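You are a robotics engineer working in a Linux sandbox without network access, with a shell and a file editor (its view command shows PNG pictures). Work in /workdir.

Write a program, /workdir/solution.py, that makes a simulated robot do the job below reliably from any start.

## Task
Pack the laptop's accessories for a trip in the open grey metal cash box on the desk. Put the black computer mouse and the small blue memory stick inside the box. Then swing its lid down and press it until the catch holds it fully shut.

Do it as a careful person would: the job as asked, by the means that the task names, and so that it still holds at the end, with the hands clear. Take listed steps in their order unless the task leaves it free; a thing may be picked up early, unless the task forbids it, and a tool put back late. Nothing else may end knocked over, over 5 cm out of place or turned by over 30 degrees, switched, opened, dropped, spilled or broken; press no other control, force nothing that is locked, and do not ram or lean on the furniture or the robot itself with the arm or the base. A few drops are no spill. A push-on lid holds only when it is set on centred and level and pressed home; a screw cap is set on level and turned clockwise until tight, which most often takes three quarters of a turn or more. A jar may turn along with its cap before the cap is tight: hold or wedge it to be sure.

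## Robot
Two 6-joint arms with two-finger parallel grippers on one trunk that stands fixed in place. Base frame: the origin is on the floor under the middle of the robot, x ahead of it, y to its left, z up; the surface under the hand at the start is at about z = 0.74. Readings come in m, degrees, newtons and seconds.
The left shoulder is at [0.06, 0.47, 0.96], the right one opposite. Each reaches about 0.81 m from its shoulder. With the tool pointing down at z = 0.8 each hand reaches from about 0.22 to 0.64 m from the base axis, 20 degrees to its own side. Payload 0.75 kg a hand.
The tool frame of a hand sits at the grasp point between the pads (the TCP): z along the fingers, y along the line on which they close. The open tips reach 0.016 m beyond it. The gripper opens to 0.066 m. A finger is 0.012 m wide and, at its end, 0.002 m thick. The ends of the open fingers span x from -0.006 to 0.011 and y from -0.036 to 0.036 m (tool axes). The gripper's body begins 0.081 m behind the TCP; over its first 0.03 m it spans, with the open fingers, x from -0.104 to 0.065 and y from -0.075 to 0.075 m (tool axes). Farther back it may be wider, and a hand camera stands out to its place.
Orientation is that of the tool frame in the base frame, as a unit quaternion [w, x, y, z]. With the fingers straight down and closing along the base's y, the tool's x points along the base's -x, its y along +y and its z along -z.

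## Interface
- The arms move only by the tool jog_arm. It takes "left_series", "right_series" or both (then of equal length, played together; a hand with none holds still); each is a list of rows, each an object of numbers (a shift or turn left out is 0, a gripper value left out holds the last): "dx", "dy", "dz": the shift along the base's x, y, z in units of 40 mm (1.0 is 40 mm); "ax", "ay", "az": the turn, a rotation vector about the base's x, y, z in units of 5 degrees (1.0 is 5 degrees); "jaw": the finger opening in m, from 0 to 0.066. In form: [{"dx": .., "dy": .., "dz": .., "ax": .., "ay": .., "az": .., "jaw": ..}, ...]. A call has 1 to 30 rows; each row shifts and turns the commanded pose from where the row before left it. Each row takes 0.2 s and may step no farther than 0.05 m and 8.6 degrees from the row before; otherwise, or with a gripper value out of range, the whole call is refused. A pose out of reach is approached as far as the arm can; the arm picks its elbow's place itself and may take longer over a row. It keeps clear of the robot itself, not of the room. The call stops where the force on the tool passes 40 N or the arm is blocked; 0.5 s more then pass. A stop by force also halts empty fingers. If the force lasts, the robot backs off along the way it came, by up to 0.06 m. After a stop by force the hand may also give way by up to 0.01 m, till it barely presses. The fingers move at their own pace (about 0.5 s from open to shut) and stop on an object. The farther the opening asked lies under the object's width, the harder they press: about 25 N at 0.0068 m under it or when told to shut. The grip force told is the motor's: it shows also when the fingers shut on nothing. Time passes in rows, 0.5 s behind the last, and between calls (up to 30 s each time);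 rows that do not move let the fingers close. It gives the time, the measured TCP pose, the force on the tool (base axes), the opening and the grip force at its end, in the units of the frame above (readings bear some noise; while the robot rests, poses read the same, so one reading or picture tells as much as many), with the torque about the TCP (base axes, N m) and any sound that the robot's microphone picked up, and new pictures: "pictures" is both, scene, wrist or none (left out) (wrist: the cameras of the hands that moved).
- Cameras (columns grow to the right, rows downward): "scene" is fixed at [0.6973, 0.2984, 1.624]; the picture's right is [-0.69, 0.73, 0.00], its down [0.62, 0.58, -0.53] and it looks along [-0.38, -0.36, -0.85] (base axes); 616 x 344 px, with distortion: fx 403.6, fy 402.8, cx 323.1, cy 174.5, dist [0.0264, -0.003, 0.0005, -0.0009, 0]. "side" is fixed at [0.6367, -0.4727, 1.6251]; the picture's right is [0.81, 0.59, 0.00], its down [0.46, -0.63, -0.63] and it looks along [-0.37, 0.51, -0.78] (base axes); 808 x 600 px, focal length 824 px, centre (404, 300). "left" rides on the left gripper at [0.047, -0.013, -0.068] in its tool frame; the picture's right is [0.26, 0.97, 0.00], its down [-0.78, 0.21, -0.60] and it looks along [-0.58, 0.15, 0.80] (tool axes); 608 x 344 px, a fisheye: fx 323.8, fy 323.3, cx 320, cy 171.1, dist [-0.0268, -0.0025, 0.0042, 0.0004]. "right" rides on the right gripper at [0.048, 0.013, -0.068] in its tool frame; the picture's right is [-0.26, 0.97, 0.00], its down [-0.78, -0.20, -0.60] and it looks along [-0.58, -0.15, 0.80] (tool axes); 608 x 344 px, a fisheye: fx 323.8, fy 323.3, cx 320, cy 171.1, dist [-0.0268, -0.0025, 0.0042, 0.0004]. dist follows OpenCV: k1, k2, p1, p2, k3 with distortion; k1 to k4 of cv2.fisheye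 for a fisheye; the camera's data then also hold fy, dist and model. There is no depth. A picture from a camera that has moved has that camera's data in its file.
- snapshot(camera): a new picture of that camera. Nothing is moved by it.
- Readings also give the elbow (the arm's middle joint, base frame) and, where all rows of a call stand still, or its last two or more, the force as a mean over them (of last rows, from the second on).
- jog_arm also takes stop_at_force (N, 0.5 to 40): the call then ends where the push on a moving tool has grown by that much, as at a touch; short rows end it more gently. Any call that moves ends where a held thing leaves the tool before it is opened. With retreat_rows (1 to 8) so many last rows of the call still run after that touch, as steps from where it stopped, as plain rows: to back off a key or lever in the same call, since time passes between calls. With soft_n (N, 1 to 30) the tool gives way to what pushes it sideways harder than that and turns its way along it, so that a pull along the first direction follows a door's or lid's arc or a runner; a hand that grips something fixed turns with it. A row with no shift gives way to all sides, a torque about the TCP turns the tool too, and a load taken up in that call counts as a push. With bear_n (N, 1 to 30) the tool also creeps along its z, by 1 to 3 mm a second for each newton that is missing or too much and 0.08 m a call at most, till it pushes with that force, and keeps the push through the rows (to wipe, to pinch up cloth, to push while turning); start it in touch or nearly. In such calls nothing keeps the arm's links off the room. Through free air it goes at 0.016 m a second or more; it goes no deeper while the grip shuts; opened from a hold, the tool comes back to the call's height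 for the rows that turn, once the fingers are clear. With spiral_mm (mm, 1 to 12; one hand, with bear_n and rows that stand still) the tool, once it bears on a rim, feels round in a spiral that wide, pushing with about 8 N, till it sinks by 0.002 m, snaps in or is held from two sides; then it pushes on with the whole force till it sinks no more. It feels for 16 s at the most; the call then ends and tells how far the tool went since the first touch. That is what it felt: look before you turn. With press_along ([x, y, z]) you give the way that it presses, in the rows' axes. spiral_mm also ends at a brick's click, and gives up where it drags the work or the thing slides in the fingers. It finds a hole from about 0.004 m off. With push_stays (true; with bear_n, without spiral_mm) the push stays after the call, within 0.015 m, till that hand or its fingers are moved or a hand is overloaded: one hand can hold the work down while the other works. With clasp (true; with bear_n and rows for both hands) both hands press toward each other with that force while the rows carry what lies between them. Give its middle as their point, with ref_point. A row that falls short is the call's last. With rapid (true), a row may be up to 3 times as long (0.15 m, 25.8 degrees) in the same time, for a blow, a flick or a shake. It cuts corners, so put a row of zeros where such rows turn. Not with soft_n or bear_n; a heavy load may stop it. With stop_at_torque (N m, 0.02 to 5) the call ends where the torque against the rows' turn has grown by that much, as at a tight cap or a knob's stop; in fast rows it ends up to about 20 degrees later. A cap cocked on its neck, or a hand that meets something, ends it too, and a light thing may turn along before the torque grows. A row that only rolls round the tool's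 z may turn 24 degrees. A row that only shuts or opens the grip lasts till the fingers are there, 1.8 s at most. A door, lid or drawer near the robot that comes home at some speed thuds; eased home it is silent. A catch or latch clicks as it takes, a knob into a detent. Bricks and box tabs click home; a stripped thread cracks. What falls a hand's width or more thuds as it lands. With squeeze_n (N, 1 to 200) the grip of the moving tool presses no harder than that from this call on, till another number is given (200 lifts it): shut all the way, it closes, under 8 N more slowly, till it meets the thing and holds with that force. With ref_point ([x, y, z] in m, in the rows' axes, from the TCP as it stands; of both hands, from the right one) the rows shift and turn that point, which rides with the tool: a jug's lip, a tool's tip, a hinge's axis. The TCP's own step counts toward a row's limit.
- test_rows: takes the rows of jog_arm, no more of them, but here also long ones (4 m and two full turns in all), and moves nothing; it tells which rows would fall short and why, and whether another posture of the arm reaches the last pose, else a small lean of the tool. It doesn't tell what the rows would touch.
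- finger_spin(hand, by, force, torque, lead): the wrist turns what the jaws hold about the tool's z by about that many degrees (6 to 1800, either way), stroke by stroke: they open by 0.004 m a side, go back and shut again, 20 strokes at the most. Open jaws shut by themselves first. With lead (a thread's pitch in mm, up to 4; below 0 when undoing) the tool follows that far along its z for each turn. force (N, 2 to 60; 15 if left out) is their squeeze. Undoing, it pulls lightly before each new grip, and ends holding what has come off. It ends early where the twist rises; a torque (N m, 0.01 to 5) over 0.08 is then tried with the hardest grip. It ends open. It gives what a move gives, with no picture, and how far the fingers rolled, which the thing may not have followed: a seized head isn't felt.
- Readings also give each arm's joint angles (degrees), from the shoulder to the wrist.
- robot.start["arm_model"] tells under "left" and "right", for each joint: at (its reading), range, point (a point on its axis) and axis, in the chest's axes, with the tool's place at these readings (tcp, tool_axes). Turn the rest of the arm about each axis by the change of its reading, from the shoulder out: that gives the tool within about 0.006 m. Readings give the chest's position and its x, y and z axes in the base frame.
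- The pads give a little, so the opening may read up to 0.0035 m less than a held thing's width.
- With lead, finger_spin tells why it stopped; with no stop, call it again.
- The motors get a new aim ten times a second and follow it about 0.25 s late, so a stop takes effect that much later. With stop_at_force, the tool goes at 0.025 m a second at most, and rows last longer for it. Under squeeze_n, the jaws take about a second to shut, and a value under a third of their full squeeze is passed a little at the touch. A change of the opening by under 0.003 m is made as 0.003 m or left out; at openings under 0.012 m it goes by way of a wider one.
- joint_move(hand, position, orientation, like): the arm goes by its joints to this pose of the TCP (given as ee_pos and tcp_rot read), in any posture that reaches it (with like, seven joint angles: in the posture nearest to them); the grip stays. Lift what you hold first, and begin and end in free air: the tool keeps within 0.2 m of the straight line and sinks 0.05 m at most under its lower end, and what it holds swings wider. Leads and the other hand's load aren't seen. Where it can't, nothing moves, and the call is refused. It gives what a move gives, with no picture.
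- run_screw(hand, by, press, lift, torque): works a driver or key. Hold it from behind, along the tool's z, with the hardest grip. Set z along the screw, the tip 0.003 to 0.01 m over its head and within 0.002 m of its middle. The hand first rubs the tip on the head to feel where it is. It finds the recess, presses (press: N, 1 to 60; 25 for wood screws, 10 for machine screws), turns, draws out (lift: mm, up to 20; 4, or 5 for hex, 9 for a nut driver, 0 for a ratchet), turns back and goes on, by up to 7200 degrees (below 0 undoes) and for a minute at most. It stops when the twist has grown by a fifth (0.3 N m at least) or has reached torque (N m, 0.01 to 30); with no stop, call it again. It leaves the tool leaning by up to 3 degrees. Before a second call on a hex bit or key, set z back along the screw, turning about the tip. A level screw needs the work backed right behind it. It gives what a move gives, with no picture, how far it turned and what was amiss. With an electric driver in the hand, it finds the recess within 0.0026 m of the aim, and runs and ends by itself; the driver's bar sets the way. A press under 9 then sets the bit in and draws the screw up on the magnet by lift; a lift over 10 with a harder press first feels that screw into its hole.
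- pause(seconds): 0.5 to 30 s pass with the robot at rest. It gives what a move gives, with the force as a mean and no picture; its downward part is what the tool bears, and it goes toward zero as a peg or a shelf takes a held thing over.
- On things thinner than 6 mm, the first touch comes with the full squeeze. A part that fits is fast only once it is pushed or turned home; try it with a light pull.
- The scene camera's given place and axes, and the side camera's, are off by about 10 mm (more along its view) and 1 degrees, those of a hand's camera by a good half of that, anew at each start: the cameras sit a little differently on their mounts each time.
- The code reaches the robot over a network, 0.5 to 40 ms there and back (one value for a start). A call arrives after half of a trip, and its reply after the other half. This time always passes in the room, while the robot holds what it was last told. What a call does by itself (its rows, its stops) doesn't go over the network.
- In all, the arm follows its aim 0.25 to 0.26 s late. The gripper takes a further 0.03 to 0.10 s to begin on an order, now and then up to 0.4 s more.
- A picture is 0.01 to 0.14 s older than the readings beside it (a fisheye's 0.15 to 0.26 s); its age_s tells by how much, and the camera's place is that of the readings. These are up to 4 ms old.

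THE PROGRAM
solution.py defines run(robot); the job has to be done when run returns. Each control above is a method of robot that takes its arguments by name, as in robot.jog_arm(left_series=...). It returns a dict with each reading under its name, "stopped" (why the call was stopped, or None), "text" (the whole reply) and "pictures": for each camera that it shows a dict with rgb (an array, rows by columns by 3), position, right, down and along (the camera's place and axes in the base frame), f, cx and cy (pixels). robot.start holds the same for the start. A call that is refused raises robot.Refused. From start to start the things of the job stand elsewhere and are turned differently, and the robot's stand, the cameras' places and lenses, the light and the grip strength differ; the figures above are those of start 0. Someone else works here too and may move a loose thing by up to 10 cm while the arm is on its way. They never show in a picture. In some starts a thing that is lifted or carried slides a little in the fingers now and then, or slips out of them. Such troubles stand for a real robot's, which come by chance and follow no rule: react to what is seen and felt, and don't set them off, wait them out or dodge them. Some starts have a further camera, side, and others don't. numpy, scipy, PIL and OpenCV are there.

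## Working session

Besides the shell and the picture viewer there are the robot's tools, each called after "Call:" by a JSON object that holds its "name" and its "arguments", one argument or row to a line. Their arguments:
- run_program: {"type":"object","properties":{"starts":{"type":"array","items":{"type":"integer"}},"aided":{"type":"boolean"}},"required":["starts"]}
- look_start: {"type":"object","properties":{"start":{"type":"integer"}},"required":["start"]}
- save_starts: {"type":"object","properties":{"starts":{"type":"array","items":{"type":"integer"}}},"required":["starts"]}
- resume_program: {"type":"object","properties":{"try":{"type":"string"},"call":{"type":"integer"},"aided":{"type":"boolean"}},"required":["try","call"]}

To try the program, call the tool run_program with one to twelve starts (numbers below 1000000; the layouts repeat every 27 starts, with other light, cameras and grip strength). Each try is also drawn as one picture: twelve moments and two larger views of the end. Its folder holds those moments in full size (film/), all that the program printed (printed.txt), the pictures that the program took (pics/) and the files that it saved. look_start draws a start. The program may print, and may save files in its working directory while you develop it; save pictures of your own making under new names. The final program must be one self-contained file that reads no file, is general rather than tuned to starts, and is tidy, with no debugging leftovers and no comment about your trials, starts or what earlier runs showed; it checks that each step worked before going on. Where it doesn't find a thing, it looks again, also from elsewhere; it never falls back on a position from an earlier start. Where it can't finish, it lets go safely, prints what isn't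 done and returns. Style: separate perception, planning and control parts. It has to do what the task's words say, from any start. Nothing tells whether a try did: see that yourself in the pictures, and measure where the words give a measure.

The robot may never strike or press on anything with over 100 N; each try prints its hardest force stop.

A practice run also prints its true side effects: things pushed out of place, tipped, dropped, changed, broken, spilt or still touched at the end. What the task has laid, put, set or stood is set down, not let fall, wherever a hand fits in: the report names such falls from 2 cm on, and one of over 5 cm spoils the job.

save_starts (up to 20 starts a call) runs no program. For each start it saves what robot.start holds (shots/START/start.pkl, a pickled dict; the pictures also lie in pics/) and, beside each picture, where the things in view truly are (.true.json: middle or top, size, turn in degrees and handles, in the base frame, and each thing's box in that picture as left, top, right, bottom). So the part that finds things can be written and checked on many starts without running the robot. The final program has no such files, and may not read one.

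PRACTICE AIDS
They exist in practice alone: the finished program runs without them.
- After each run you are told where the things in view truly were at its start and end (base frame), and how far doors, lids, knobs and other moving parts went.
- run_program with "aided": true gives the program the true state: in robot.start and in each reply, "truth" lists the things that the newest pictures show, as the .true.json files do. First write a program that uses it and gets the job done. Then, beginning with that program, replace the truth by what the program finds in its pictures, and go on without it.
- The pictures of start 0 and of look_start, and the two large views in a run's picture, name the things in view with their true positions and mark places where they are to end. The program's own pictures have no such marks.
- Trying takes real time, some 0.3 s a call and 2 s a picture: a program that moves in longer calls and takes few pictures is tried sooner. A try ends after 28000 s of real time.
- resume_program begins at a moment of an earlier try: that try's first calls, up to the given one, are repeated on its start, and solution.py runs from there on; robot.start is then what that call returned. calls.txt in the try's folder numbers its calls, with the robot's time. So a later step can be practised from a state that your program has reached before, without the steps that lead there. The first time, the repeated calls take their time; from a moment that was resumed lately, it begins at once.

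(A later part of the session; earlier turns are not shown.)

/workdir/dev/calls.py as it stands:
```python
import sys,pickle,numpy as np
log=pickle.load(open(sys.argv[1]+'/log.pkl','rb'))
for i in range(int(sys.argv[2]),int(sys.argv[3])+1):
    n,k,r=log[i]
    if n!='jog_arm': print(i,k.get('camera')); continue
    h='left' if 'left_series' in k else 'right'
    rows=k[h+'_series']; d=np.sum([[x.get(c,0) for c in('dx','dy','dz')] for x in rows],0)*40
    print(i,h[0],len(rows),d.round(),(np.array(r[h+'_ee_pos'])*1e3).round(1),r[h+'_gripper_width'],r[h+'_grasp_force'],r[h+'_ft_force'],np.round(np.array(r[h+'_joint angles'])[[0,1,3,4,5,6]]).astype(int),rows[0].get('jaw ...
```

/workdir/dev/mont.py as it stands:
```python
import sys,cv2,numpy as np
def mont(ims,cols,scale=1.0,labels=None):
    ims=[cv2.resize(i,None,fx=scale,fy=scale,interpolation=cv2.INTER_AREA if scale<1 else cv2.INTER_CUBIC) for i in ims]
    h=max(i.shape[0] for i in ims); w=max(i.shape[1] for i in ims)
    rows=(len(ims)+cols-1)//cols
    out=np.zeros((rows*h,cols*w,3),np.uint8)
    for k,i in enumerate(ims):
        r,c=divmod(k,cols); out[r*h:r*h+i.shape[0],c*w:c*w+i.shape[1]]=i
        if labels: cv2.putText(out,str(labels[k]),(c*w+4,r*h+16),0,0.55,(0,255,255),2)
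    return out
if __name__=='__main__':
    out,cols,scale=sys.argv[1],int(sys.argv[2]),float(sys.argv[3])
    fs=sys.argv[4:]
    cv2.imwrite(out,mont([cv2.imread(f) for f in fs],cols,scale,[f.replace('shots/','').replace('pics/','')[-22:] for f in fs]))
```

Call:
{"name": "run_program", "arguments": {
  "starts": [1012,1013,1014,1015,1016,1017,1018,1019,1020,1021,1022,1023]
}}

```text
start 1012: the program ran to its end; ended at 267 s after 167 calls; force stops 0; side effects: none; picture: runs/030_start1012/film.png
truly, at the start (base frame, m): computer mouse middle [0.438, 0.179, 0.757], turned -3.0 degrees; cash box top [0.417, -0.027, 0.744], turned -153.0 degrees; memory stick middle [0.323, 0.167, 0.744], turned 98.0 degrees; cash box lid middle [0.476, -0.143, 0.874], turned to 105.0 degrees (shut 0.0, open 105.0); cash box middle [0.417, -0.027, 0.766], turned -153.0 degrees; laptop enter key middle [0.507, 0.292, 0.757], slid to -0.0 (shut 0.0, open 0.001); laptop period key middle [0.484, 0.338, 0.757], slid to -0.0 (shut 0.0, open 0.001); laptop semicolon key middle [0.507, 0.327, 0.757], slid to -0.0 (shut 0.0, open 0.001)
truly, at the end (base frame, m): computer mouse middle [0.373, -0.043, 0.761], turned 91.0 degrees; cash box top [0.417, -0.027, 0.744], turned -153.0 degrees; memory stick middle [0.447, 0.02, 0.748], turned -76.0 degrees; cash box lid middle [0.416, -0.025, 0.816], turned to -0.0 degrees (shut 0.0, open 105.0)
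truly, parts that move: cash box lid turns from 0 (shut) to 105 (open) degrees: 105 at the start, -0 to 105 on the way, -0 at the end; laptop enter key slides from 0 (shut) to 1 (open) mm: -0 at the start, -0 to -0 on the way, -0 at the end; laptop period key slides from 0 (shut) to 1 (open) mm: -0 at the start, -0 to -0 on the way, -0 at the end; laptop semicolon key slides from 0 (shut) to 1 (open) mm: -0 at the start, -0 to -0 on the way, -0 at the end; laptop delete key slides from 0 (shut) to 1 (open) mm: -0 at the start, -0 to -0 on the way, -0 at the end; laptop power button slides from 0 (shut) to 1 (open) mm: -0 at the start, -0 to -0 on the way, -0 at the end; laptop p key slides from 0 (shut) to 1 (open) mm: -0 at the start, -0 to -0 on the way, -0 at the end; laptop zero key slides from 0 (shut) to 1 (open) mm: -0 at the start, -0 to -0 on the way, -0 at the end
Done: the mouse and the memory stick are in the box and its lid is shut.

start 1013: the program ran to its end; ended at 379 s after 277 calls; force stops 0; side effects: none; picture: runs/030_start1013/film.png
truly, at the start (base frame, m): computer mouse middle [0.425, 0.086, 0.757], turned -164.0 degrees; cash box top [0.512, -0.134, 0.744], turned -104.0 degrees; memory stick middle [0.314, 0.103, 0.744], turned 155.0 degrees; cash box lid middle [0.638, -0.165, 0.874], turned to 105.0 degrees (shut 0.0, open 105.0); cash box middle [0.512, -0.134, 0.766], turned -104.0 degrees; laptop enter key middle [0.507, 0.242, 0.757], slid to -0.0 (shut 0.0, open 0.001); laptop period key middle [0.484, 0.288, 0.757], slid to -0.0 (shut 0.0, open 0.001); laptop semicolon key middle [0.507, 0.277, 0.757], slid to -0.0 (shut 0.0, open 0.001); laptop comma key middle [0.484, 0.311, 0.757], slid to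 -0.0 (shut 0.0, open 0.001); laptop delete key middle [0.552, 0.238, 0.757], slid to -0.0 (shut 0.0, open 0.001); laptop l key middle [0.507, 0.299, 0.757], slid to -0.0 (shut 0.0, open 0.001); laptop p key middle [0.529, 0.277, 0.757], slid to -0.0 (shut 0.0, open 0.001)
truly, at the end (base frame, m): computer mouse middle [0.516, -0.102, 0.761], turned 171.0 degrees; memory stick middle [0.495, -0.186, 0.748], turned -58.0 degrees; cash box lid middle [0.51, -0.133, 0.816], turned to -0.0 degrees (shut 0.0, open 105.0)
truly, parts that move: cash box lid turns from 0 (shut) to 105 (open) degrees: 105 at the start, -0 to 105 on the way, -0 at the end; laptop enter key slides from 0 (shut) to 1 (open) mm: -0 at the start, -0 to -0 on the way, -0 at the end; laptop period key slides from 0 (shut) to 1 (open) mm: -0 at the start, -0 to -0 on the way, -0 at the end; laptop semicolon key slides from 0 (shut) to 1 (open) mm: -0 at the start, -0 to -0 on the way, -0 at the end; laptop comma key slides from 0 (shut) to 1 (open) mm: -0 at the start, -0 to -0 on the way, -0 at the end; laptop delete key slides from 0 (shut) to 1 (open) mm: -0 at the start, -0 to -0 on the way, -0 at the end; laptop l key slides from 0 (shut) to 1 (open) mm: -0 at the start, -0 to -0 on the way, -0 at the end; laptop p key slides from 0 (shut) to 1 (open) mm: -0 at the start, -0 to -0 on the way, -0 at the end
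Done: the mouse and the memory stick are in the box and its lid is shut.

start 1014: the program ran to its end; ended at 400 s after 274 calls; force stops 1, the hardest at 40 N; side effects: none; picture: runs/030_start1014/film.png
truly, at the start (base frame, m): computer mouse middle [0.431, 0.063, 0.757], turned -1.0 degrees; cash box top [0.423, -0.173, 0.744], turned 117.0 degrees; memory stick middle [0.248, 0.105, 0.744], turned 179.0 degrees; cash box lid middle [0.307, -0.231, 0.874], turned to 105.0 degrees (shut 0.0, open 105.0); cash box middle [0.423, -0.173, 0.766], turned 117.0 degrees; laptop enter key middle [0.457, 0.192, 0.757], slid to -0.0 (shut 0.0, open 0.001); laptop period key middle [0.434, 0.238, 0.757], slid to -0.0 (shut 0.0, open 0.001); laptop semicolon key middle [0.457, 0.227, 0.757], slid to -0.0 (shut 0.0, open 0.001); laptop delete key middle [0.502, 0.188, 0.757], slid to -0.0 (shut 0.0, open 0.001); laptop comma key middle [0.434, 0.261, 0.757], slid to -0.0 (shut 0.0, open 0.001); laptop p key middle [0.479, 0.227, 0.757], slid to -0.0 (shut 0.0, open 0.001); laptop l key middle [0.457, 0.249, 0.757], slid to -0.0 (shut 0.0, open 0.001); laptop power button middle [0.532, 0.17, 0.757], slid to -0.0 (shut 0.0, open 0.001); laptop zero key middle [0.502, 0.227, 0.757], slid to -0.0 (shut 0.0, open 0.001); laptop o key middle [0.479, 0.249, 0.757], slid to -0.0 (shut 0.0, open 0.001); laptop m key middle [0.434, 0.283, 0.757], slid to -0.0 (shut 0.0, open 0.001)
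truly, at the end (base frame, m): computer mouse middle [0.402, -0.136, 0.761], turned 146.0 degrees; cash box top [0.423, -0.173, 0.744], turned 117.0 degrees; memory stick middle [0.461, -0.222, 0.748], turned 71.0 degrees; cash box lid middle [0.425, -0.172, 0.816], turned to -0.0 degrees (shut 0.0, open 105.0); document envelope middle [0.541, 0.724, 0.895], turned -91.0 degrees; report middle [0.554, 0.734, 0.885], turned -88.0 degrees; time book middle [0.553, 0.723, 0.875], turned -88.0 degrees; stuffed envelope middle [0.546, 0.728, 0.843], turned -91.0 degrees; magazine middle [0.553, 0.715, 0.837], turned -88.0 degrees
truly, parts that move: cash box lid turns from 0 (shut) to 105 (open) degrees: 105 at the start, -0 to 105 on the way, -0 at the end; laptop enter key slides from 0 (shut) to 1 (open) mm: -0 at the start, -0 to -0 on the way, -0 at the end; laptop period key slides from 0 (shut) to 1 (open) mm: -0 at the start, -0 to -0 on the way, -0 at the end; laptop semicolon key slides from 0 (shut) to 1 (open) mm: -0 at the start, -0 to -0 on the way, -0 at the end; laptop delete key slides from 0 (shut) to 1 (open) mm: -0 at the start, -0 to -0 on the way, -0 at the end; laptop comma key slides from 0 (shut) to 1 (open) mm: -0 at the start, -0 to -0 on the way, -0 at the end; laptop p key slides from 0 (shut) to 1 (open) mm: -0 at the start, -0 to -0 on the way, -0 at the end; laptop l key slides from 0 (shut) to 1 (open) mm: -0 at the start, -0 to -0 on the way, -0 at the end
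Trying again: the computer mouse is not where it was expected.
Trying again: the right arm stopped in row 1 (right hand): the force on the tool passed its limit at 40 N (the readings are from after the stop).
Done: the mouse and the memory stick are in the box and its lid is shut.

start 1015: the program ran to its end; ended at 302 s after 214 calls; force stops 1, the hardest at 40 N; side effects: none; picture: runs/030_start1015/film.png
truly, at the start (base frame, m): computer mouse middle [0.494, 0.137, 0.757], turned 176.0 degrees; cash box top [0.36, -0.067, 0.744], turned -130.0 degrees; memory stick middle [0.308, 0.128, 0.744], turned 136.0 degrees; cash box lid middle [0.46, -0.15, 0.874], turned to 105.0 degrees (shut 0.0, open 105.0); cash box middle [0.36, -0.067, 0.766], turned -130.0 degrees
truly, at the end (base frame, m): computer mouse middle [0.384, -0.029, 0.761], turned 97.0 degrees; cash box top [0.36, -0.067, 0.744], turned -130.0 degrees; memory stick middle [0.313, -0.07, 0.748], turned -40.0 degrees; cash box lid middle [0.358, -0.065, 0.816], turned to -0.0 degrees (shut 0.0, open 105.0)
truly, parts that move: cash box lid turns from 0 (shut) to 105 (open) degrees: 105 at the start, -0 to 105 on the way, -0 at the end; laptop enter key slides from 0 (shut) to 1 (open) mm: -0 at the start, -0 to -0 on the way, -0 at the end; laptop delete key slides from 0 (shut) to 1 (open) mm: -0 at the start, -0 to -0 on the way, -0 at the end; laptop power button slides from 0 (shut) to 1 (open) mm: -0 at the start, -0 to -0 on the way, -0 at the end; laptop semicolon key slides from 0 (shut) to 1 (open) mm: -0 at the start, -0 to -0 on the way, -0 at the end; laptop period key slides from 0 (shut) to 1 (open) mm: -0 at the start, -0 to -0 on the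 way, -0 at the end; laptop p key slides from 0 (shut) to 1 (open) mm: -0 at the start, -0 to -0 on the way, -0 at the end; laptop zero key slides from 0 (shut) to 1 (open) mm: -0 at the start, -0 to -0 on the way, -0 at the end
Trying again: the left arm stopped in row 5 (left hand): the held thing left the tool.
Done: the mouse and the memory stick are in the box and its lid is shut.

start 1016: the program ran to its end; ended at 340 s after 253 calls; force stops 0; side effects: none; picture: runs/030_start1016/film.png
truly, at the start (base frame, m): computer mouse middle [0.385, 0.111, 0.757], turned -73.0 degrees; cash box top [0.445, -0.112, 0.744], turned 124.0 degrees; memory stick middle [0.236, -0.004, 0.744], turned -49.0 degrees; cash box lid middle [0.337, -0.185, 0.874], turned to 105.0 degrees (shut 0.0, open 105.0); cash box middle [0.445, -0.112, 0.766], turned 124.0 degrees; laptop enter key middle [0.457, 0.242, 0.757], slid to -0.0 (shut 0.0, open 0.001); laptop period key middle [0.434, 0.288, 0.757], slid to -0.0 (shut 0.0, open 0.001); laptop semicolon key middle [0.457, 0.277, 0.757], slid to -0.0 (shut 0.0, open 0.001); laptop delete key middle [0.502, 0.238, 0.757], slid to -0.0 (shut 0.0, open 0.001); laptop comma key middle [0.434, 0.311, 0.757], slid to -0.0 (shut 0.0, open 0.001); laptop p key middle [0.479, 0.277, 0.757], slid to -0.0 (shut 0.0, open 0.001); laptop l key middle [0.457, 0.299, 0.757], slid to -0.0 (shut 0.0, open 0.001); laptop power button middle [0.532, 0.22, 0.757], slid to -0.0 (shut 0.0, open 0.001); laptop m key middle [0.434, 0.333, 0.757], slid to -0.0 (shut 0.0, open 0.001); laptop o key middle [0.479, 0.299, 0.757], slid to -0.0 (shut 0.0, open 0.001); laptop zero key middle [0.502, 0.277, 0.757], slid to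 -0.0 (shut 0.0, open 0.001)
truly, at the end (base frame, m): computer mouse middle [0.411, -0.079, 0.761], turned -68.0 degrees; cash box top [0.445, -0.112, 0.744], turned 124.0 degrees; cash box lid middle [0.447, -0.111, 0.816], turned to -0.0 degrees (shut 0.0, open 105.0); laptop shift key middle [0.434, 0.495, 0.757], slid to -0.0 (shut 0.0, open 0.001); tied cable hank middle [0.486, -0.726, 0.778], turned -29.0 degrees; laptop z key middle [0.434, 0.468, 0.757], slid to -0.0 (shut 0.0, open 0.001); tied cable hank middle [0.42, -0.835, 0.763], turned -30.0 degrees
truly, parts that move: cash box lid turns from 0 (shut) to 105 (open) degrees: 105 at the start, -0 to 105 on the way, -0 at the end; laptop enter key slides from 0 (shut) to 1 (open) mm: -0 at the start, -0 to -0 on the way, -0 at the end; laptop period key slides from 0 (shut) to 1 (open) mm: -0 at the start, -0 to -0 on the way, -0 at the end; laptop semicolon key slides from 0 (shut) to 1 (open) mm: -0 at the start, -0 to -0 on the way, -0 at the end; laptop delete key slides from 0 (shut) to 1 (open) mm: -0 at the start, -0 to -0 on the way, -0 at the end; laptop comma key slides from 0 (shut) to 1 (open) mm: -0 at the start, -0 to -0 on the way, -0 at the end; laptop p key slides from 0 (shut) to 1 (open) mm: -0 at the start, -0 to -0 on the way, -0 at the end; laptop l key slides from 0 (shut) to 1 (open) mm: -0 at the start, -0 to -0 on the way, -0 at the end
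Trying again: the left arm stopped in row 5 (left hand): the held thing left the tool.
Trying again: the computer mouse slipped.
Trying again: the left arm stopped in row 1 (left hand): the held thing left the tool.
Done: the mouse and the memory stick are in the box and its lid is shut.

start 1017: the program ran to its end; ended at 319 s after 227 calls; force stops 0; side effects: none; picture: runs/030_start1017/film.png
truly, at the start (base frame, m): computer mouse middle [0.353, 0.101, 0.757], turned 7.0 degrees; cash box top [0.333, -0.114, 0.744], turned -104.0 degrees; memory stick middle [0.23, 0.113, 0.744], turned 47.0 degrees; cash box lid middle [0.459, -0.145, 0.874], turned to 105.0 degrees (shut 0.0, open 105.0); cash box middle [0.333, -0.114, 0.766], turned -104.0 degrees; laptop enter key middle [0.457, 0.242, 0.757], slid to -0.0 (shut 0.0, open 0.001); laptop period key middle [0.434, 0.288, 0.757], slid to -0.0 (shut 0.0, open 0.001); laptop semicolon key middle [0.457, 0.277, 0.757], slid to -0.0 (shut 0.0, open 0.001); laptop delete key middle [0.502, 0.238, 0.757], slid to -0.0 (shut 0.0, open 0.001); laptop p key middle [0.479, 0.277, 0.757], slid to -0.0 (shut 0.0, open 0.001); laptop comma key middle [0.434, 0.311, 0.757], slid to -0.0 (shut 0.0, open 0.001); laptop l key middle [0.457, 0.299, 0.757], slid to -0.0 (shut 0.0, open 0.001); laptop power button middle [0.532, 0.22, 0.757], slid to -0.0 (shut 0.0, open 0.001); laptop zero key middle [0.502, 0.277, 0.757], slid to -0.0 (shut 0.0, open 0.001); laptop o key middle [0.479, 0.299, 0.757], slid to -0.0 (shut 0.0, open 0.001); laptop m key middle [0.434, 0.333, 0.757], slid to -0.0 (shut 0.0, open 0.001)
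truly, at the end (base frame, m): computer mouse middle [0.343, -0.086, 0.761], turned 152.0 degrees; memory stick middle [0.318, -0.171, 0.748], turned 123.0 degrees; cash box lid middle [0.331, -0.113, 0.816], turned to -0.0 degrees (shut 0.0, open 105.0); document envelope middle [0.544, 0.771, 0.962], turned -89.0 degrees; stuffed envelope middle [0.555, 0.776, 0.967], turned -93.0 degrees; agenda middle [0.552, 0.767, 0.947], turned -89.0 degrees; magazine middle [0.554, 0.772, 0.955], turned -89.0 degrees; report middle [0.553, 0.773, 0.937], turned -88.0 degrees; document envelope middle [0.541, 0.774, 0.895], turned -91.0 degrees; stuffed envelope middle [0.544, 0.785, 0.901], turned -87.0 degrees; tied cable hank middle [0.486, -0.726, 0.778], turned -29.0 degrees; laptop shift key middle [0.434, 0.495, 0.757], slid to -0.0 (shut 0.0, open 0.001); report middle [0.554, 0.784, 0.885], turned -88.0 degrees; time book middle [0.553, 0.773, 0.875], turned -88.0 degrees; tied cable hank middle [0.42, -0.835, 0.763], turned -30.0 degrees
truly, parts that move: cash box lid turns from 0 (shut) to 105 (open) degrees: 105 at the start, -0 to 105 on the way, -0 at the end; laptop enter key slides from 0 (shut) to 1 (open) mm: -0 at the start, -0 to -0 on the way, -0 at the end; laptop period key slides from 0 (shut) to 1 (open) mm: -0 at the start, -0 to -0 on the way, -0 at the end; laptop semicolon key slides from 0 (shut) to 1 (open) mm: -0 at the start, -0 to -0 on the way, -0 at the end; laptop delete key slides from 0 (shut) to 1 (open) mm: -0 at the start, -0 to -0 on the way, -0 at the end; laptop p key slides from 0 (shut) to 1 (open) mm: -0 at the start, -0 to -0 on the way, -0 at the end; laptop comma key slides from 0 (shut) to 1 (open) mm: -0 at the start,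 -0 to -0 on the way, -0 at the end; laptop l key slides from 0 (shut) to 1 (open) mm: -0 at the start, -0 to -0 on the way, -0 at the end
Done: the mouse and the memory stick are in the box and its lid is shut.

start 1018: the program ran to its end; ended at 243 s after 156 calls; force stops 0; side effects: none; picture: runs/030_start1018/film.png
truly, at the start (base frame, m): computer mouse middle [0.44, 0.117, 0.757], turned 78.0 degrees; cash box top [0.432, -0.078, 0.744], turned -167.0 degrees; memory stick middle [0.274, 0.145, 0.744], turned -171.0 degrees; cash box lid middle [0.461, -0.205, 0.874], turned to 105.0 degrees (shut 0.0, open 105.0); cash box middle [0.432, -0.078, 0.766], turned -167.0 degrees
truly, at the end (base frame, m): computer mouse middle [0.395, -0.081, 0.761], turned 103.0 degrees; cash box top [0.432, -0.078, 0.744], turned -167.0 degrees; memory stick middle [0.469, -0.064, 0.748], turned -78.0 degrees; cash box lid middle [0.432, -0.076, 0.816], turned to -0.0 degrees (shut 0.0, open 105.0)
truly, parts that move: cash box lid turns from 0 (shut) to 105 (open) degrees: 105 at the start, -0 to 105 on the way, -0 at the end; laptop enter key slides from 0 (shut) to 1 (open) mm: -0 at the start, -0 to -0 on the way, -0 at the end; laptop delete key slides from 0 (shut) to 1 (open) mm: -0 at the start, -0 to -0 on the way, -0 at the end; laptop power button slides from 0 (shut) to 1 (open) mm: -0 at the start, -0 to -0 on the way, -0 at the end; laptop semicolon key slides from 0 (shut) to 1 (open) mm: -0 at the start, -0 to -0 on the way, -0 at the end; laptop period key slides from 0 (shut) to 1 (open) mm: -0 at the start, -0 to -0 on the way, -0 at the end; laptop p key slides from 0 (shut) to 1 (open) mm: -0 at the start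, -0 to -0 on the way, -0 at the end; laptop zero key slides from 0 (shut) to 1 (open) mm: -0 at the start, -0 to -0 on the way, -0 at the end
Done: the mouse and the memory stick are in the box and its lid is shut.

start 1019: the program ran to its end; ended at 250 s after 169 calls; force stops 0; side effects: none; picture: runs/030_start1019/film.png
truly, at the start (base frame, m): computer mouse middle [0.496, 0.118, 0.757], turned -84.0 degrees; cash box top [0.419, -0.087, 0.744], turned -95.0 degrees; memory stick middle [0.282, -0.021, 0.744], turned -59.0 degrees; cash box lid middle [0.549, -0.099, 0.874], turned to 105.0 degrees (shut 0.0, open 105.0); cash box middle [0.419, -0.087, 0.766], turned -95.0 degrees; laptop enter key middle [0.457, 0.242, 0.757], slid to -0.0 (shut 0.0, open 0.001); laptop period key middle [0.434, 0.288, 0.757], slid to -0.0 (shut 0.0, open 0.001); laptop semicolon key middle [0.457, 0.277, 0.757], slid to -0.0 (shut 0.0, open 0.001); laptop comma key middle [0.434, 0.311, 0.757], slid to -0.0 (shut 0.0, open 0.001); laptop delete key middle [0.502, 0.238, 0.757], slid to -0.0 (shut 0.0, open 0.001); laptop l key middle [0.457, 0.299, 0.757], slid to -0.0 (shut 0.0, open 0.001); laptop p key middle [0.479, 0.277, 0.757], slid to -0.0 (shut 0.0, open 0.001); laptop m key middle [0.434, 0.333, 0.757], slid to -0.0 (shut 0.0, open 0.001); laptop power button middle [0.532, 0.22, 0.757], slid to -0.0 (shut 0.0, open 0.001); laptop o key middle [0.479, 0.299, 0.757], slid to -0.0 (shut 0.0, open 0.001); laptop k key middle [0.457, 0.322, 0.757], slid to -0.0 (shut 0.0, open 0.001)
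truly, at the end (base frame, m): computer mouse middle [0.424, -0.041, 0.761], turned -49.0 degrees; cash box top [0.419, -0.087, 0.744], turned -95.0 degrees; memory stick middle [0.402, -0.137, 0.748], turned 116.0 degrees; cash box lid middle [0.417, -0.087, 0.816], turned to -0.0 degrees (shut 0.0, open 105.0); document envelope middle [0.544, 0.771, 0.962], turned -89.0 degrees; stuffed envelope middle [0.555, 0.776, 0.967], turned -93.0 degrees; agenda middle [0.552, 0.767, 0.947], turned -89.0 degrees; magazine middle [0.554, 0.772, 0.955], turned -89.0 degrees; report middle [0.553, 0.773, 0.937], turned -88.0 degrees; document envelope middle [0.541, 0.774, 0.895], turned -91.0 degrees; tied cable hank middle [0.486, -0.726, 0.778], turned -29.0 degrees; report middle [0.554, 0.784, 0.885], turned -88.0 degrees; time book middle [0.553, 0.773, 0.875], turned -88.0 degrees; laptop shift key middle [0.434, 0.495, 0.757], slid to -0.0 (shut 0.0, open 0.001); tied cable hank middle [0.42, -0.835, 0.763], turned -30.0 degrees
truly, parts that move: cash box lid turns from 0 (shut) to 105 (open) degrees: 105 at the start, -0 to 105 on the way, -0 at the end; laptop enter key slides from 0 (shut) to 1 (open) mm: -0 at the start, -0 to -0 on the way, -0 at the end; laptop period key slides from 0 (shut) to 1 (open) mm: -0 at the start, -0 to -0 on the way, -0 at the end; laptop semicolon key slides from 0 (shut) to 1 (open) mm: -0 at the start, -0 to -0 on the way, -0 at the end; laptop comma key slides from 0 (shut) to 1 (open) mm: -0 at the start, -0 to -0 on the way, -0 at the end; laptop delete key slides from 0 (shut) to 1 (open) mm: -0 at the start, -0 to -0 on the way, -0 at the end; laptop l key slides from 0 (shut) to 1 (open) mm: -0 at the start, -0 to -0 on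 the way, -0 at the end; laptop p key slides from 0 (shut) to 1 (open) mm: -0 at the start, -0 to -0 on the way, -0 at the end
Done: the mouse and the memory stick are in the box and its lid is shut.

start 1020: the program ran to its end; ended at 294 s after 218 calls; force stops 0; side effects: none; picture: runs/030_start1020/film.png
truly, at the start (base frame, m): computer mouse middle [0.414, 0.032, 0.757], turned 144.0 degrees; cash box top [0.345, -0.148, 0.744], turned -174.0 degrees; memory stick middle [0.246, 0.053, 0.744], turned 75.0 degrees; cash box lid middle [0.358, -0.277, 0.874], turned to 105.0 degrees (shut 0.0, open 105.0); cash box middle [0.345, -0.148, 0.766], turned -174.0 degrees; laptop enter key middle [0.457, 0.192, 0.757], slid to -0.0 (shut 0.0, open 0.001); laptop period key middle [0.434, 0.238, 0.757], slid to -0.0 (shut 0.0, open 0.001); laptop semicolon key middle [0.457, 0.227, 0.757], slid to -0.0 (shut 0.0, open 0.001); laptop delete key middle [0.502, 0.188, 0.757], slid to -0.0 (shut 0.0, open 0.001); laptop comma key middle [0.434, 0.261, 0.757], slid to -0.0 (shut 0.0, open 0.001); laptop p key middle [0.479, 0.227, 0.757], slid to -0.0 (shut 0.0, open 0.001); laptop l key middle [0.457, 0.249, 0.757], slid to -0.0 (shut 0.0, open 0.001); laptop power button middle [0.532, 0.17, 0.757], slid to -0.0 (shut 0.0, open 0.001); laptop zero key middle [0.502, 0.227, 0.757], slid to -0.0 (shut 0.0, open 0.001); laptop o key middle [0.479, 0.249, 0.757], slid to -0.0 (shut 0.0, open 0.001); laptop m key middle [0.434, 0.283, 0.757], slid to -0.0 (shut 0.0, open 0.001)
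truly, at the end (base frame, m): computer mouse middle [0.391, -0.154, 0.761], turned 140.0 degrees; memory stick middle [0.29, -0.152, 0.748], turned 125.0 degrees; cash box lid middle [0.345, -0.146, 0.816], turned to -0.0 degrees (shut 0.0, open 105.0); tied cable hank middle [0.486, -0.776, 0.778], turned -29.0 degrees
truly, parts that move: cash box lid turns from 0 (shut) to 105 (open) degrees: 105 at the start, -0 to 105 on the way, -0 at the end; laptop enter key slides from 0 (shut) to 1 (open) mm: -0 at the start, -0 to -0 on the way, -0 at the end; laptop period key slides from 0 (shut) to 1 (open) mm: -0 at the start, -0 to -0 on the way, -0 at the end; laptop semicolon key slides from 0 (shut) to 1 (open) mm: -0 at the start, -0 to -0 on the way, -0 at the end; laptop delete key slides from 0 (shut) to 1 (open) mm: -0 at the start, -0 to -0 on the way, -0 at the end; laptop comma key slides from 0 (shut) to 1 (open) mm: -0 at the start, -0 to -0 on the way, -0 at the end; laptop p key slides from 0 (shut) to 1 (open) mm: -0 at the start, -0 to -0 on the way, -0 at the end; laptop l key slides from 0 (shut) to 1 (open) mm: -0 at the start, -0 to -0 on the way, -0 at the end
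Done: the mouse and the memory stick are in the box and its lid is shut.

start 1021: the program ran to its end; ended at 340 s after 236 calls; force stops 0; side effects: none; picture: runs/030_start1021/film.png
truly, at the start (base frame, m): computer mouse middle [0.559, 0.126, 0.757], turned 158.0 degrees; cash box top [0.321, -0.072, 0.744], turned 4.0 degrees; memory stick middle [0.403, 0.128, 0.744], turned 113.0 degrees; cash box lid middle [0.312, 0.057, 0.874], turned to 105.0 degrees (shut 0.0, open 105.0); cash box middle [0.321, -0.072, 0.766], turned 4.0 degrees; laptop enter key middle [0.457, 0.242, 0.757], slid to -0.0 (shut 0.0, open 0.001); laptop period key middle [0.435, 0.288, 0.757], slid to -0.0 (shut 0.0, open 0.001); laptop semicolon key middle [0.457, 0.277, 0.757], slid to -0.0 (shut 0.0, open 0.001); laptop delete key middle [0.502, 0.238, 0.757], slid to -0.0 (shut 0.0, open 0.001); laptop comma key middle [0.435, 0.311, 0.757], slid to -0.0 (shut 0.0, open 0.001); laptop p key middle [0.48, 0.277, 0.757], slid to -0.0 (shut 0.0, open 0.001); laptop l key middle [0.457, 0.299, 0.757], slid to -0.0 (shut 0.0, open 0.001); laptop power button middle [0.532, 0.22, 0.757], slid to -0.0 (shut 0.0, open 0.001)
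truly, at the end (base frame, m): computer mouse middle [0.306, -0.073, 0.761], turned -16.0 degrees; cash box top [0.321, -0.072, 0.744], turned 4.0 degrees; memory stick middle [0.248, -0.123, 0.748], turned 121.0 degrees; cash box lid middle [0.321, -0.074, 0.816], turned to -0.0 degrees (shut 0.0, open 105.0); document envelope middle [0.544, 0.771, 0.962], turned -89.0 degrees; stuffed envelope middle [0.555, 0.776, 0.967], turned -93.0 degrees; agenda middle [0.552, 0.767, 0.947], turned -89.0 degrees; magazine middle [0.554, 0.772, 0.955], turned -89.0 degrees; report middle [0.553, 0.773, 0.937], turned -88.0 degrees; document envelope middle [0.541, 0.774, 0.895], turned -91.0 degrees; stuffed envelope middle [0.544, 0.785, 0.901], turned -87.0 degrees; tied cable hank middle [0.486, -0.726, 0.778], turned -29.0 degrees; report middle [0.554, 0.784, 0.885], turned -88.0 degrees; time book middle [0.553, 0.773, 0.875], turned -88.0 degrees; laptop shift key middle [0.435, 0.495, 0.757], slid to -0.0 (shut 0.0, open 0.001); tied cable hank middle [0.42, -0.835, 0.763], turned -30.0 degrees
truly, parts that move: cash box lid turns from 0 (shut) to 105 (open) degrees: 105 at the start, -0 to 105 on the way, -0 at the end; laptop enter key slides from 0 (shut) to 1 (open) mm: -0 at the start, -0 to -0 on the way, -0 at the end; laptop period key slides from 0 (shut) to 1 (open) mm: -0 at the start, -0 to -0 on the way, -0 at the end; laptop semicolon key slides from 0 (shut) to 1 (open) mm: -0 at the start, -0 to -0 on the way, -0 at the end; laptop delete key slides from 0 (shut) to 1 (open) mm: -0 at the start, -0 to -0 on the way, -0 at the end; laptop comma key slides from 0 (shut) to 1 (open) mm: -0 at the start, -0 to -0 on the way, -0 at the end; laptop p key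 slides from 0 (shut) to 1 (open) mm: -0 at the start, -0 to -0 on the way, -0 at the end; laptop l key slides from 0 (shut) to 1 (open) mm: -0 at the start, -0 to -0 on the way, -0 at the end
Trying again: the computer mouse is not where it was expected.
Done: the mouse and the memory stick are in the box and its lid is shut.

start 1022: the program ran to its end; ended at 371 s after 282 calls; force stops 0; side effects: none; picture: runs/030_start1022/film.png
truly, at the start (base frame, m): computer mouse middle [0.485, 0.123, 0.757], turned 14.0 degrees; cash box top [0.503, -0.173, 0.744], turned -177.0 degrees; memory stick middle [0.227, 0.084, 0.744], turned 3.0 degrees; cash box lid middle [0.509, -0.303, 0.874], turned to 105.0 degrees (shut 0.0, open 105.0); cash box middle [0.503, -0.173, 0.766], turned -177.0 degrees; laptop enter key middle [0.457, 0.242, 0.757], slid to -0.0 (shut 0.0, open 0.001); laptop period key middle [0.434, 0.288, 0.757], slid to -0.0 (shut 0.0, open 0.001); laptop delete key middle [0.502, 0.238, 0.757], slid to -0.0 (shut 0.0, open 0.001); laptop semicolon key middle [0.457, 0.277, 0.757], slid to -0.0 (shut 0.0, open 0.001); laptop power button middle [0.532, 0.22, 0.757], slid to -0.0 (shut 0.0, open 0.001); laptop p key middle [0.479, 0.277, 0.757], slid to -0.0 (shut 0.0, open 0.001); laptop comma key middle [0.434, 0.311, 0.757], slid to -0.0 (shut 0.0, open 0.001); laptop l key middle [0.457, 0.299, 0.757], slid to -0.0 (shut 0.0, open 0.001); laptop zero key middle [0.502, 0.277, 0.757], slid to -0.0 (shut 0.0, open 0.001); laptop o key middle [0.479, 0.299, 0.757], slid to -0.0 (shut 0.0, open 0.001)
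truly, at the end (base frame, m): computer mouse middle [0.457, -0.175, 0.761], turned -131.0 degrees; memory stick middle [0.549, -0.162, 0.748], turned 46.0 degrees; cash box lid middle [0.503, -0.171, 0.816], turned to -0.0 degrees (shut 0.0, open 105.0); tied cable hank middle [0.486, -0.726, 0.778], turned -29.0 degrees; tied cable hank middle [0.42, -0.835, 0.763], turned -30.0 degrees
truly, parts that move: cash box lid turns from 0 (shut) to 105 (open) degrees: 105 at the start, -0 to 105 on the way, -0 at the end; laptop enter key slides from 0 (shut) to 1 (open) mm: -0 at the start, -0 to -0 on the way, -0 at the end; laptop period key slides from 0 (shut) to 1 (open) mm: -0 at the start, -0 to -0 on the way, -0 at the end; laptop delete key slides from 0 (shut) to 1 (open) mm: -0 at the start, -0 to -0 on the way, -0 at the end; laptop semicolon key slides from 0 (shut) to 1 (open) mm: -0 at the start, -0 to -0 on the way, -0 at the end; laptop power button slides from 0 (shut) to 1 (open) mm: -0 at the start, -0 to -0 on the way, -0 at the end; laptop p key slides from 0 (shut) to 1 (open) mm: -0 at the start, -0 to -0 on the way, -0 at the end; laptop comma key slides from 0 (shut) to 1 (open) mm: -0 at the start, -0 to -0 on the way, -0 at the end
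Done: the mouse and the memory stick are in the box and its lid is shut.

start 1023: the program ran to its end; ended at 380 s after 284 calls; force stops 0; side effects: none; picture: runs/030_start1023/film.png
truly, at the start (base frame, m): computer mouse middle [0.428, 0.034, 0.757], turned -8.0 degrees; cash box top [0.422, -0.198, 0.744], turned -73.0 degrees; memory stick middle [0.259, 0.083, 0.744], turned 60.0 degrees; cash box lid middle [0.546, -0.16, 0.874], turned to 105.0 degrees (shut 0.0, open 105.0); cash box middle [0.422, -0.198, 0.766], turned -73.0 degrees; laptop enter key middle [0.507, 0.192, 0.757], slid to -0.0 (shut 0.0, open 0.001); laptop period key middle [0.484, 0.238, 0.757], slid to -0.0 (shut 0.0, open 0.001); laptop semicolon key middle [0.507, 0.227, 0.757], slid to -0.0 (shut 0.0, open 0.001)
truly, at the end (base frame, m): computer mouse middle [0.41, -0.158, 0.761], turned -119.0 degrees; memory stick middle [0.428, -0.263, 0.748], turned 62.0 degrees; cash box lid middle [0.42, -0.199, 0.816], turned to -0.0 degrees (shut 0.0, open 105.0); document envelope middle [0.594, 0.721, 0.962], turned -89.0 degrees; stuffed envelope middle [0.605, 0.726, 0.967], turned -93.0 degrees; magazine middle [0.604, 0.722, 0.955], turned -89.0 degrees; agenda middle [0.602, 0.717, 0.947], turned -89.0 degrees; report middle [0.603, 0.723, 0.937], turned -88.0 degrees; document envelope middle [0.591, 0.724, 0.895], turned -91.0 degrees; stuffed envelope middle [0.594, 0.735, 0.901], turned -87.0 degrees
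truly, parts that move: cash box lid turns from 0 (shut) to 105 (open) degrees: 105 at the start, -0 to 105 on the way, -0 at the end; laptop enter key slides from 0 (shut) to 1 (open) mm: -0 at the start, -0 to -0 on the way, -0 at the end; laptop period key slides from 0 (shut) to 1 (open) mm: -0 at the start, -0 to -0 on the way, -0 at the end; laptop semicolon key slides from 0 (shut) to 1 (open) mm: -0 at the start, -0 to -0 on the way, -0 at the end; laptop lid turns from 0 (shut) to 125 (open) degrees: 113 at the start, 113 to 113 on the way, 113 at the end; laptop delete key slides from 0 (shut) to 1 (open) mm: -0 at the start, -0 to -0 on the way, -0 at the end; laptop p key slides from 0 (shut) to 1 (open) mm: -0 at the start, -0 to -0 on the way, -0 at the end; laptop l key slides from 0 (shut) to 1 (open) mm: -0 at the start, -0 to -0 on the way, -0 at the end
Done: the mouse and the memory stick are in the box and its lid is shut.
```

```bash
cd /workdir; for s in 1014 1015 1016; do echo --- $s; grep -v "feel left\|skim err\|box check\|options\|close \[" runs/030_start$s/dbg.txt | cut -c1-170 | tail -n +2 | head -42; done; cd dev; cat contents.py | head -20; python contents.py '../runs/030_*' || python contents.py 'runs/030_*'
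```

```text
--- 1014
[19] computer mouse [ 0.435  0.07  -0.026  0.   ] left [0. 0.] -1
[23] PRINT Trying again: the computer mouse is not where it was expected.
[27]   search 0 [(array([0.343, 0.078]), np.float64(1.0)), (array([0.351, 0.064]), np.float64(1.0)), (array([0.352, 0.066]), np.float64(1.0))]
[27] computer mouse [ 0.351  0.066 -0.055  0.   ] right [-24.   0.] -3
[51]   touch short 0.2
[56]   grip 0.0588
[60]   lift 13 0.0588
[62]   lift 81 0.0588
[62]  to [ 0.397 -0.134  2.564  0.004] in box
[82]   rests short -0.3 0.0588
[86] memory stick [0.242 0.111 0.003 0.   ] left [24.  0.] 0
[108]   touch short 4.8
[114]   grip 0.0172
[116]   lift 12 0.0172
[117]   lift 68 0.0172
[117]  to [0.295 0.03  0.698 0.   ] relay
[132]   rests short 6.9 0.017
[136] memory stick [0.294 0.035 0.706 0.   ] right [-8.  0.] 40
[163] PRINT Trying again: the right arm stopped in row 1 (right hand): the force on the tool passed its limit at 40 N (the readings are from after the stop).
[172]   search 0 [(array([0.289, 0.054]), np.float64(1.0)), (array([0.294, 0.038]), np.float64(0.88)), (array([0.294, 0.039]), np.float64(0.98))]
[172] memory stick [0.293 0.041 0.633 0.   ] right [0. 0.] 216
[200]   touch short -1.2
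[205]   grip 0.0168
[208]   lift 18 0.0168
[210]   lift 75 0.0168
[210]  to [ 4.660e-01 -2.170e-01  7.538e+00  4.000e-03] in box
[230]   rests short -0.5 0.0168
[239]   contents computer mouse [ 0.407 -0.136  2.553  0.   ]
[239]   contents memory stick [ 0.469 -0.217  1.249  0.   ]
[239] plan_swing right [ 0.23  -0.232  0.948] [ 0.41 -0.   -0.91]
[246]   swung 1 [-0. -2. -9.]
[246] plan_press right [ 0.476 -0.142  0.881] [ 0.  0. -1.]
[266]   pressed 1 6.4 [ 3.9  2.7 21.4]
[272]   lid [array([0.56, 0.54, 0.77]), array([0.35])]
[272] PRINT Done: the mouse and the memory stick are in the box and its lid is shut.
--- 1015
[19] computer mouse [0.496 0.137 3.07  0.   ] left [16.  0.] 176
[39]   touch short -1.4
[45]   grip 0.0589
[48]   lift 12 0.0589
[49] PRINT Trying again: the left arm stopped in row 5 (left hand): the held thing left the tool.
[55]   search 0 [(array([0.493, 0.137]), np.float64(1.0)), (array([0.498, 0.131]), np.float64(1.0)), (array([0.499, 0.134]), np.float64(1.0))]
[55] computer mouse [0.498 0.133 3.183 0.   ] left [-8.  0.] 362
[78]   touch short -0.6
[84]   grip 0.0589
[87]   lift 10 0.0589
[90]   lift 76 0.0589
[90]  to [ 3.900e-01 -3.000e-02  4.812e+00  4.000e-03] in box
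[93]   ENDED EARLY clock: 151.7
[114]   rests short 0.4 0.0589
[118] memory stick [0.307 0.132 2.369 0.   ] left [8. 0.] 316
[141]   touch short 0.4
[146]   grip 0.0168
[148]   lift 13 0.0168
[149]   lift 68 0.0168
[149]  to [ 3.240e-01 -7.200e-02  8.739e+00  4.000e-03] in box
[173]   rests short 0.4 0.0168
[183]   contents computer mouse [ 0.387 -0.029  1.707  0.   ]
[183]   contents memory stick [ 0.32  -0.074  2.455  0.   ]
[183] plan_swing right [ 0.5   -0.219  0.948] [-0.2   0.35 -0.91]
[190]   swung 1 [ 1.  3. 13.]
[190] plan_press right [ 0.315 -0.027  0.881] [ 0.  0. -1.]
[206]   pressed 1 6.0 [ 2.7  5.5 21.1]
[212]   lid [array([0.6 , 0.68, 0.59]), array([0.37, 0.41])]
[212] PRINT Done: the mouse and the memory stick are in the box and its lid is shut.
--- 1016
[19] computer mouse [0.388 0.115 1.882 0.   ] left [24.  0.] 108
[42]   touch short -1.4
[46]   grip 0.0589
[48]   lift 9 0.0589
[49] PRINT Trying again: the left arm stopped in row 5 (left hand): the held thing left the tool.
[55]   search 0 [(array([0.375, 0.114]), np.float64(1.0)), (array([0.371, 0.117]), np.float64(1.0)), (array([ 0.15, -0.07]), np.float64(0.73)), (array([0.375, 0.111]), np
[55] computer mouse [0.373 0.114 1.912 0.   ] left [0. 0.] 290
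[74]   touch short -0.1
[79]   grip 0.0589
[82]   lift 14 0.0598
[83]   lift 68 0.0499
[83] PRINT Trying again: the computer mouse slipped.
[91]   rests short 28.3 0.0499
[93] PRINT Trying again: the left arm stopped in row 1 (left hand): the held thing left the tool.
[100]   search 0 [(array([0.364, 0.112]), np.float64(1.0)), (array([0.367, 0.116]), np.float64(1.0)), (array([ 0.149, -0.07 ]), np.float64(0.71)), (array([0.37 , 0.111]),
[100] computer mouse [0.368 0.113 1.964 0.   ] left [16.  0.] 293
[103] computer mouse [0.465 0.096 5.178 0.   ] left [24.  0.] 477
[123]   touch short -1.6
[130]   grip 0.0589
[134]   lift 12 0.0589
[135]   lift 70 0.0589
[135]  to [ 4.140e-01 -7.700e-02  8.201e+00  4.000e-03] in box
[154]   rests short -1.2 0.0586
[158] memory stick [ 0.243 -0.005  2.298  0.   ] right [ 0. -9.] 132
[182]   touch short 1.8
[187]   grip 0.017
[189]   lift 8 0.017
[191]   lift 74 0.017
[191]  to [ 0.474 -0.163  2.703  0.004] in box
[211]   rests short 1.4 0.017
[220]   contents computer mouse [ 0.41  -0.074  1.963  0.   ]
[220]   contents memory stick [ 0.477 -0.164  2.714  0.   ]
[220] plan_swing right [ 0.247 -0.175  0.948] [ 0.35  0.2  -0.91]
[228]   swung 1 [ 6.  4. -0.]
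[228] plan_press right [ 0.496 -0.075  0.881] [ 0.18  0.1  -0.98]
[246]   pressed 1 10.8 [ 3.5  3.5 22. ]
[252]   lid [array([0.72, 0.65, 0.62]), array([0.44, 0.41, 0.32])]
[252] PRINT Done: the mouse and the memory stick are in the box and its lid is shut.
import sys,glob,re,cv2,os
from mont import mont
ims=[];lab=[]
for d in sorted(glob.glob(sys.argv[1])):
    fs=sorted(os.path.basename(f) for f in glob.glob(d+'/pics/*.png'))
    hand=[f for f in fs if 'left' in f or 'right' in f]
    ims.append(cv2.imread(d+'/pics/'+hand[-2])); lab.append(d.split('start')[1]+' '+hand[-2][:-4])
cv2.imwrite('pics/log.png',mont(ims,4,.6,lab))
```

```bash
cd /workdir; PYTHONPATH=dev python dev/contents.py 'runs/030_*'; cd dev; python calls.py ../runs/030_start1014 150 165 | cut -c1-200
```

```text
150 r 1 [-2. -1. -2.] [293.7  33.1 794.3] 0.036 0.1 [1.3, 1.9, 4.3] [67 48 67 -5 60 32]   
151 r 1 [-2. -2. -2.] [292.4  30.4 791.6] 0.036 0.0 [-2.2, -5.7, 2.3] [67 48 67 -5 60 32]   
152 r 1 [-1.  1.  1.] [290.9  30.1 791.1] 0.036 0.0 [-6.3, -14.8, 2.4] [67 48 67 -5 60 32]   
153 r 1 [0. 1. 1.] [290.5  29.7 790.5] 0.036 0.0 [-8.7, -20.0, 1.8] [67 48 67 -5 60 32]   
154 r 1 [ 2.  2. -9.] [290.9  31.  782.5] 0.036 0.0 [-7.2, -19.7, 3.9] [67 49 67 -5 60 32]   
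155 r 1 [ 2.  1. -9.] [291.5  32.6 773.8] 0.036 0.0 [-8.5, -19.0, 4.3] [67 50 66 -5 59 32]   
156 r 1 [ 2.  1. -9.] [292.8  34.2 764.8] 0.036 0.0 [-8.1, -19.7, 4.3] [67 52 65 -5 59 32]   
157 r 1 [ 1. -0. -3.] [295.6  37.7 764. ] 0.036 0.1 [2.3, 7.6, 2.5] [67 52 66 -5 57 32]   
158 r 1 [-1. -3. -3.] [296.   36.3 762.7] 0.036 0.0 [0.3, 1.9, 3.5] [66 52 66 -5 57 32]   
159 r 1 [-1. -2. -3.] [295.1  34.1 760.1] 0.036 0.0 [0.8, 3.5, 4.1] [66 52 66 -5 57 32]   
160 r 1 [ 0. -0. -3.] [294.7  33.3 756.7] 0.036 0.1 [2.1, 5.9, 5.2] [66 52 66 -5 56 32]   
161 r 1 [ 1.  1. -3.] [294.9  32.9 755.5] 0.036 0.4 [-8.8, -19.3, 10.3] [66 52 66 -5 56 32]   
162 r 1 [ 1.  1. -3.] [294.9  33.2 755.4] 0.0364 1.1 [-11.7, -24.8, 13.9] [66 52 66 -5 57 32]   
163 r 1 [ 1.  1. -3.] [294.9  34.5 755.3] 0.0364 1.6 [6.3, 14.8, 3.2] [67 53 65 -5 58 32]  stopped in row 1 (right hand): the force on the tool passed  
164 r 2 [0. 0. 0.] [294.5  34.3 755.4] 0.0484 0.1 [-3.3, -6.3, -0.5] [67 53 65 -5 58 32] 0.0484  
165 r 8 [-0.  0. 85.] [293.8  30.4 821.2] 0.0484 0.1 [-0.9, -2.2, -8.1] [66 47 62 -5 68 31]   Traceback (most recent call last):
  File "/workdir/dev/contents.py", line 1, in <module>
    import sys,glob,re,cv2,os
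ModuleNotFoundError: No module named 'cv2'
```

View /workdir/pics/log.png

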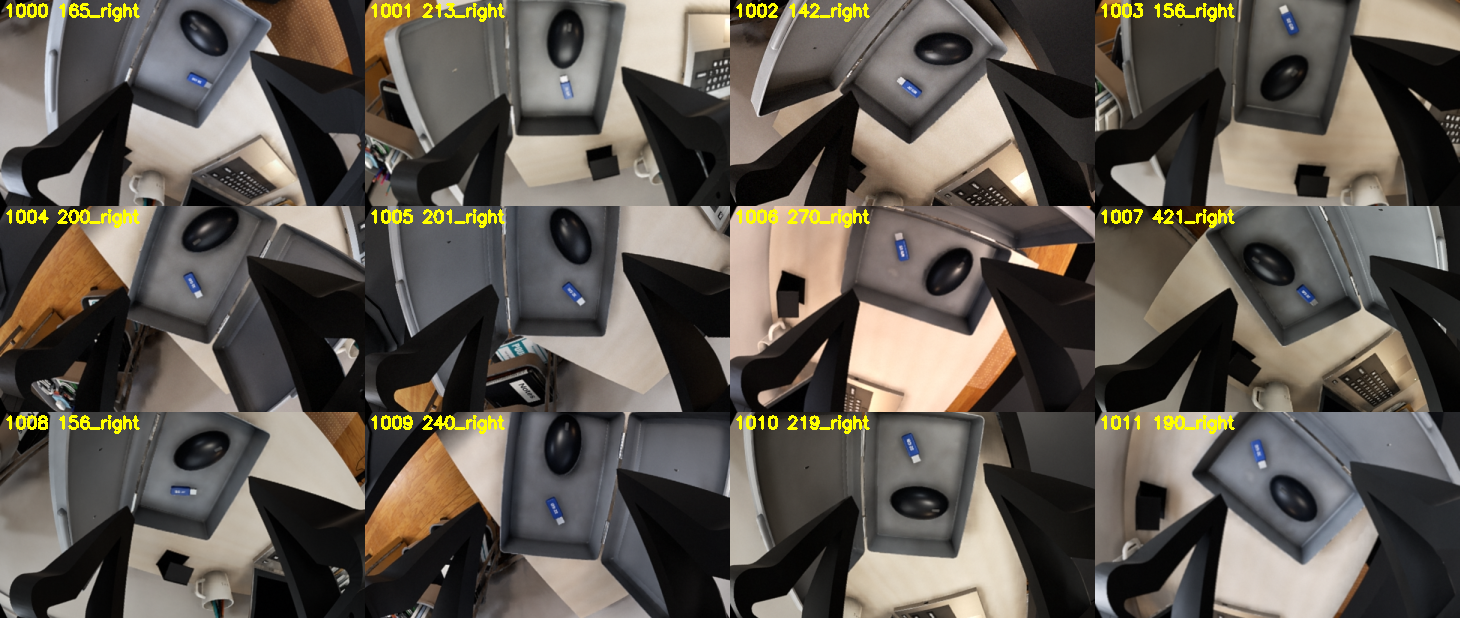

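```bash
cd /workdir; python dev/contents.py 'runs/030_*' && echo ok
```

```text
ok
```

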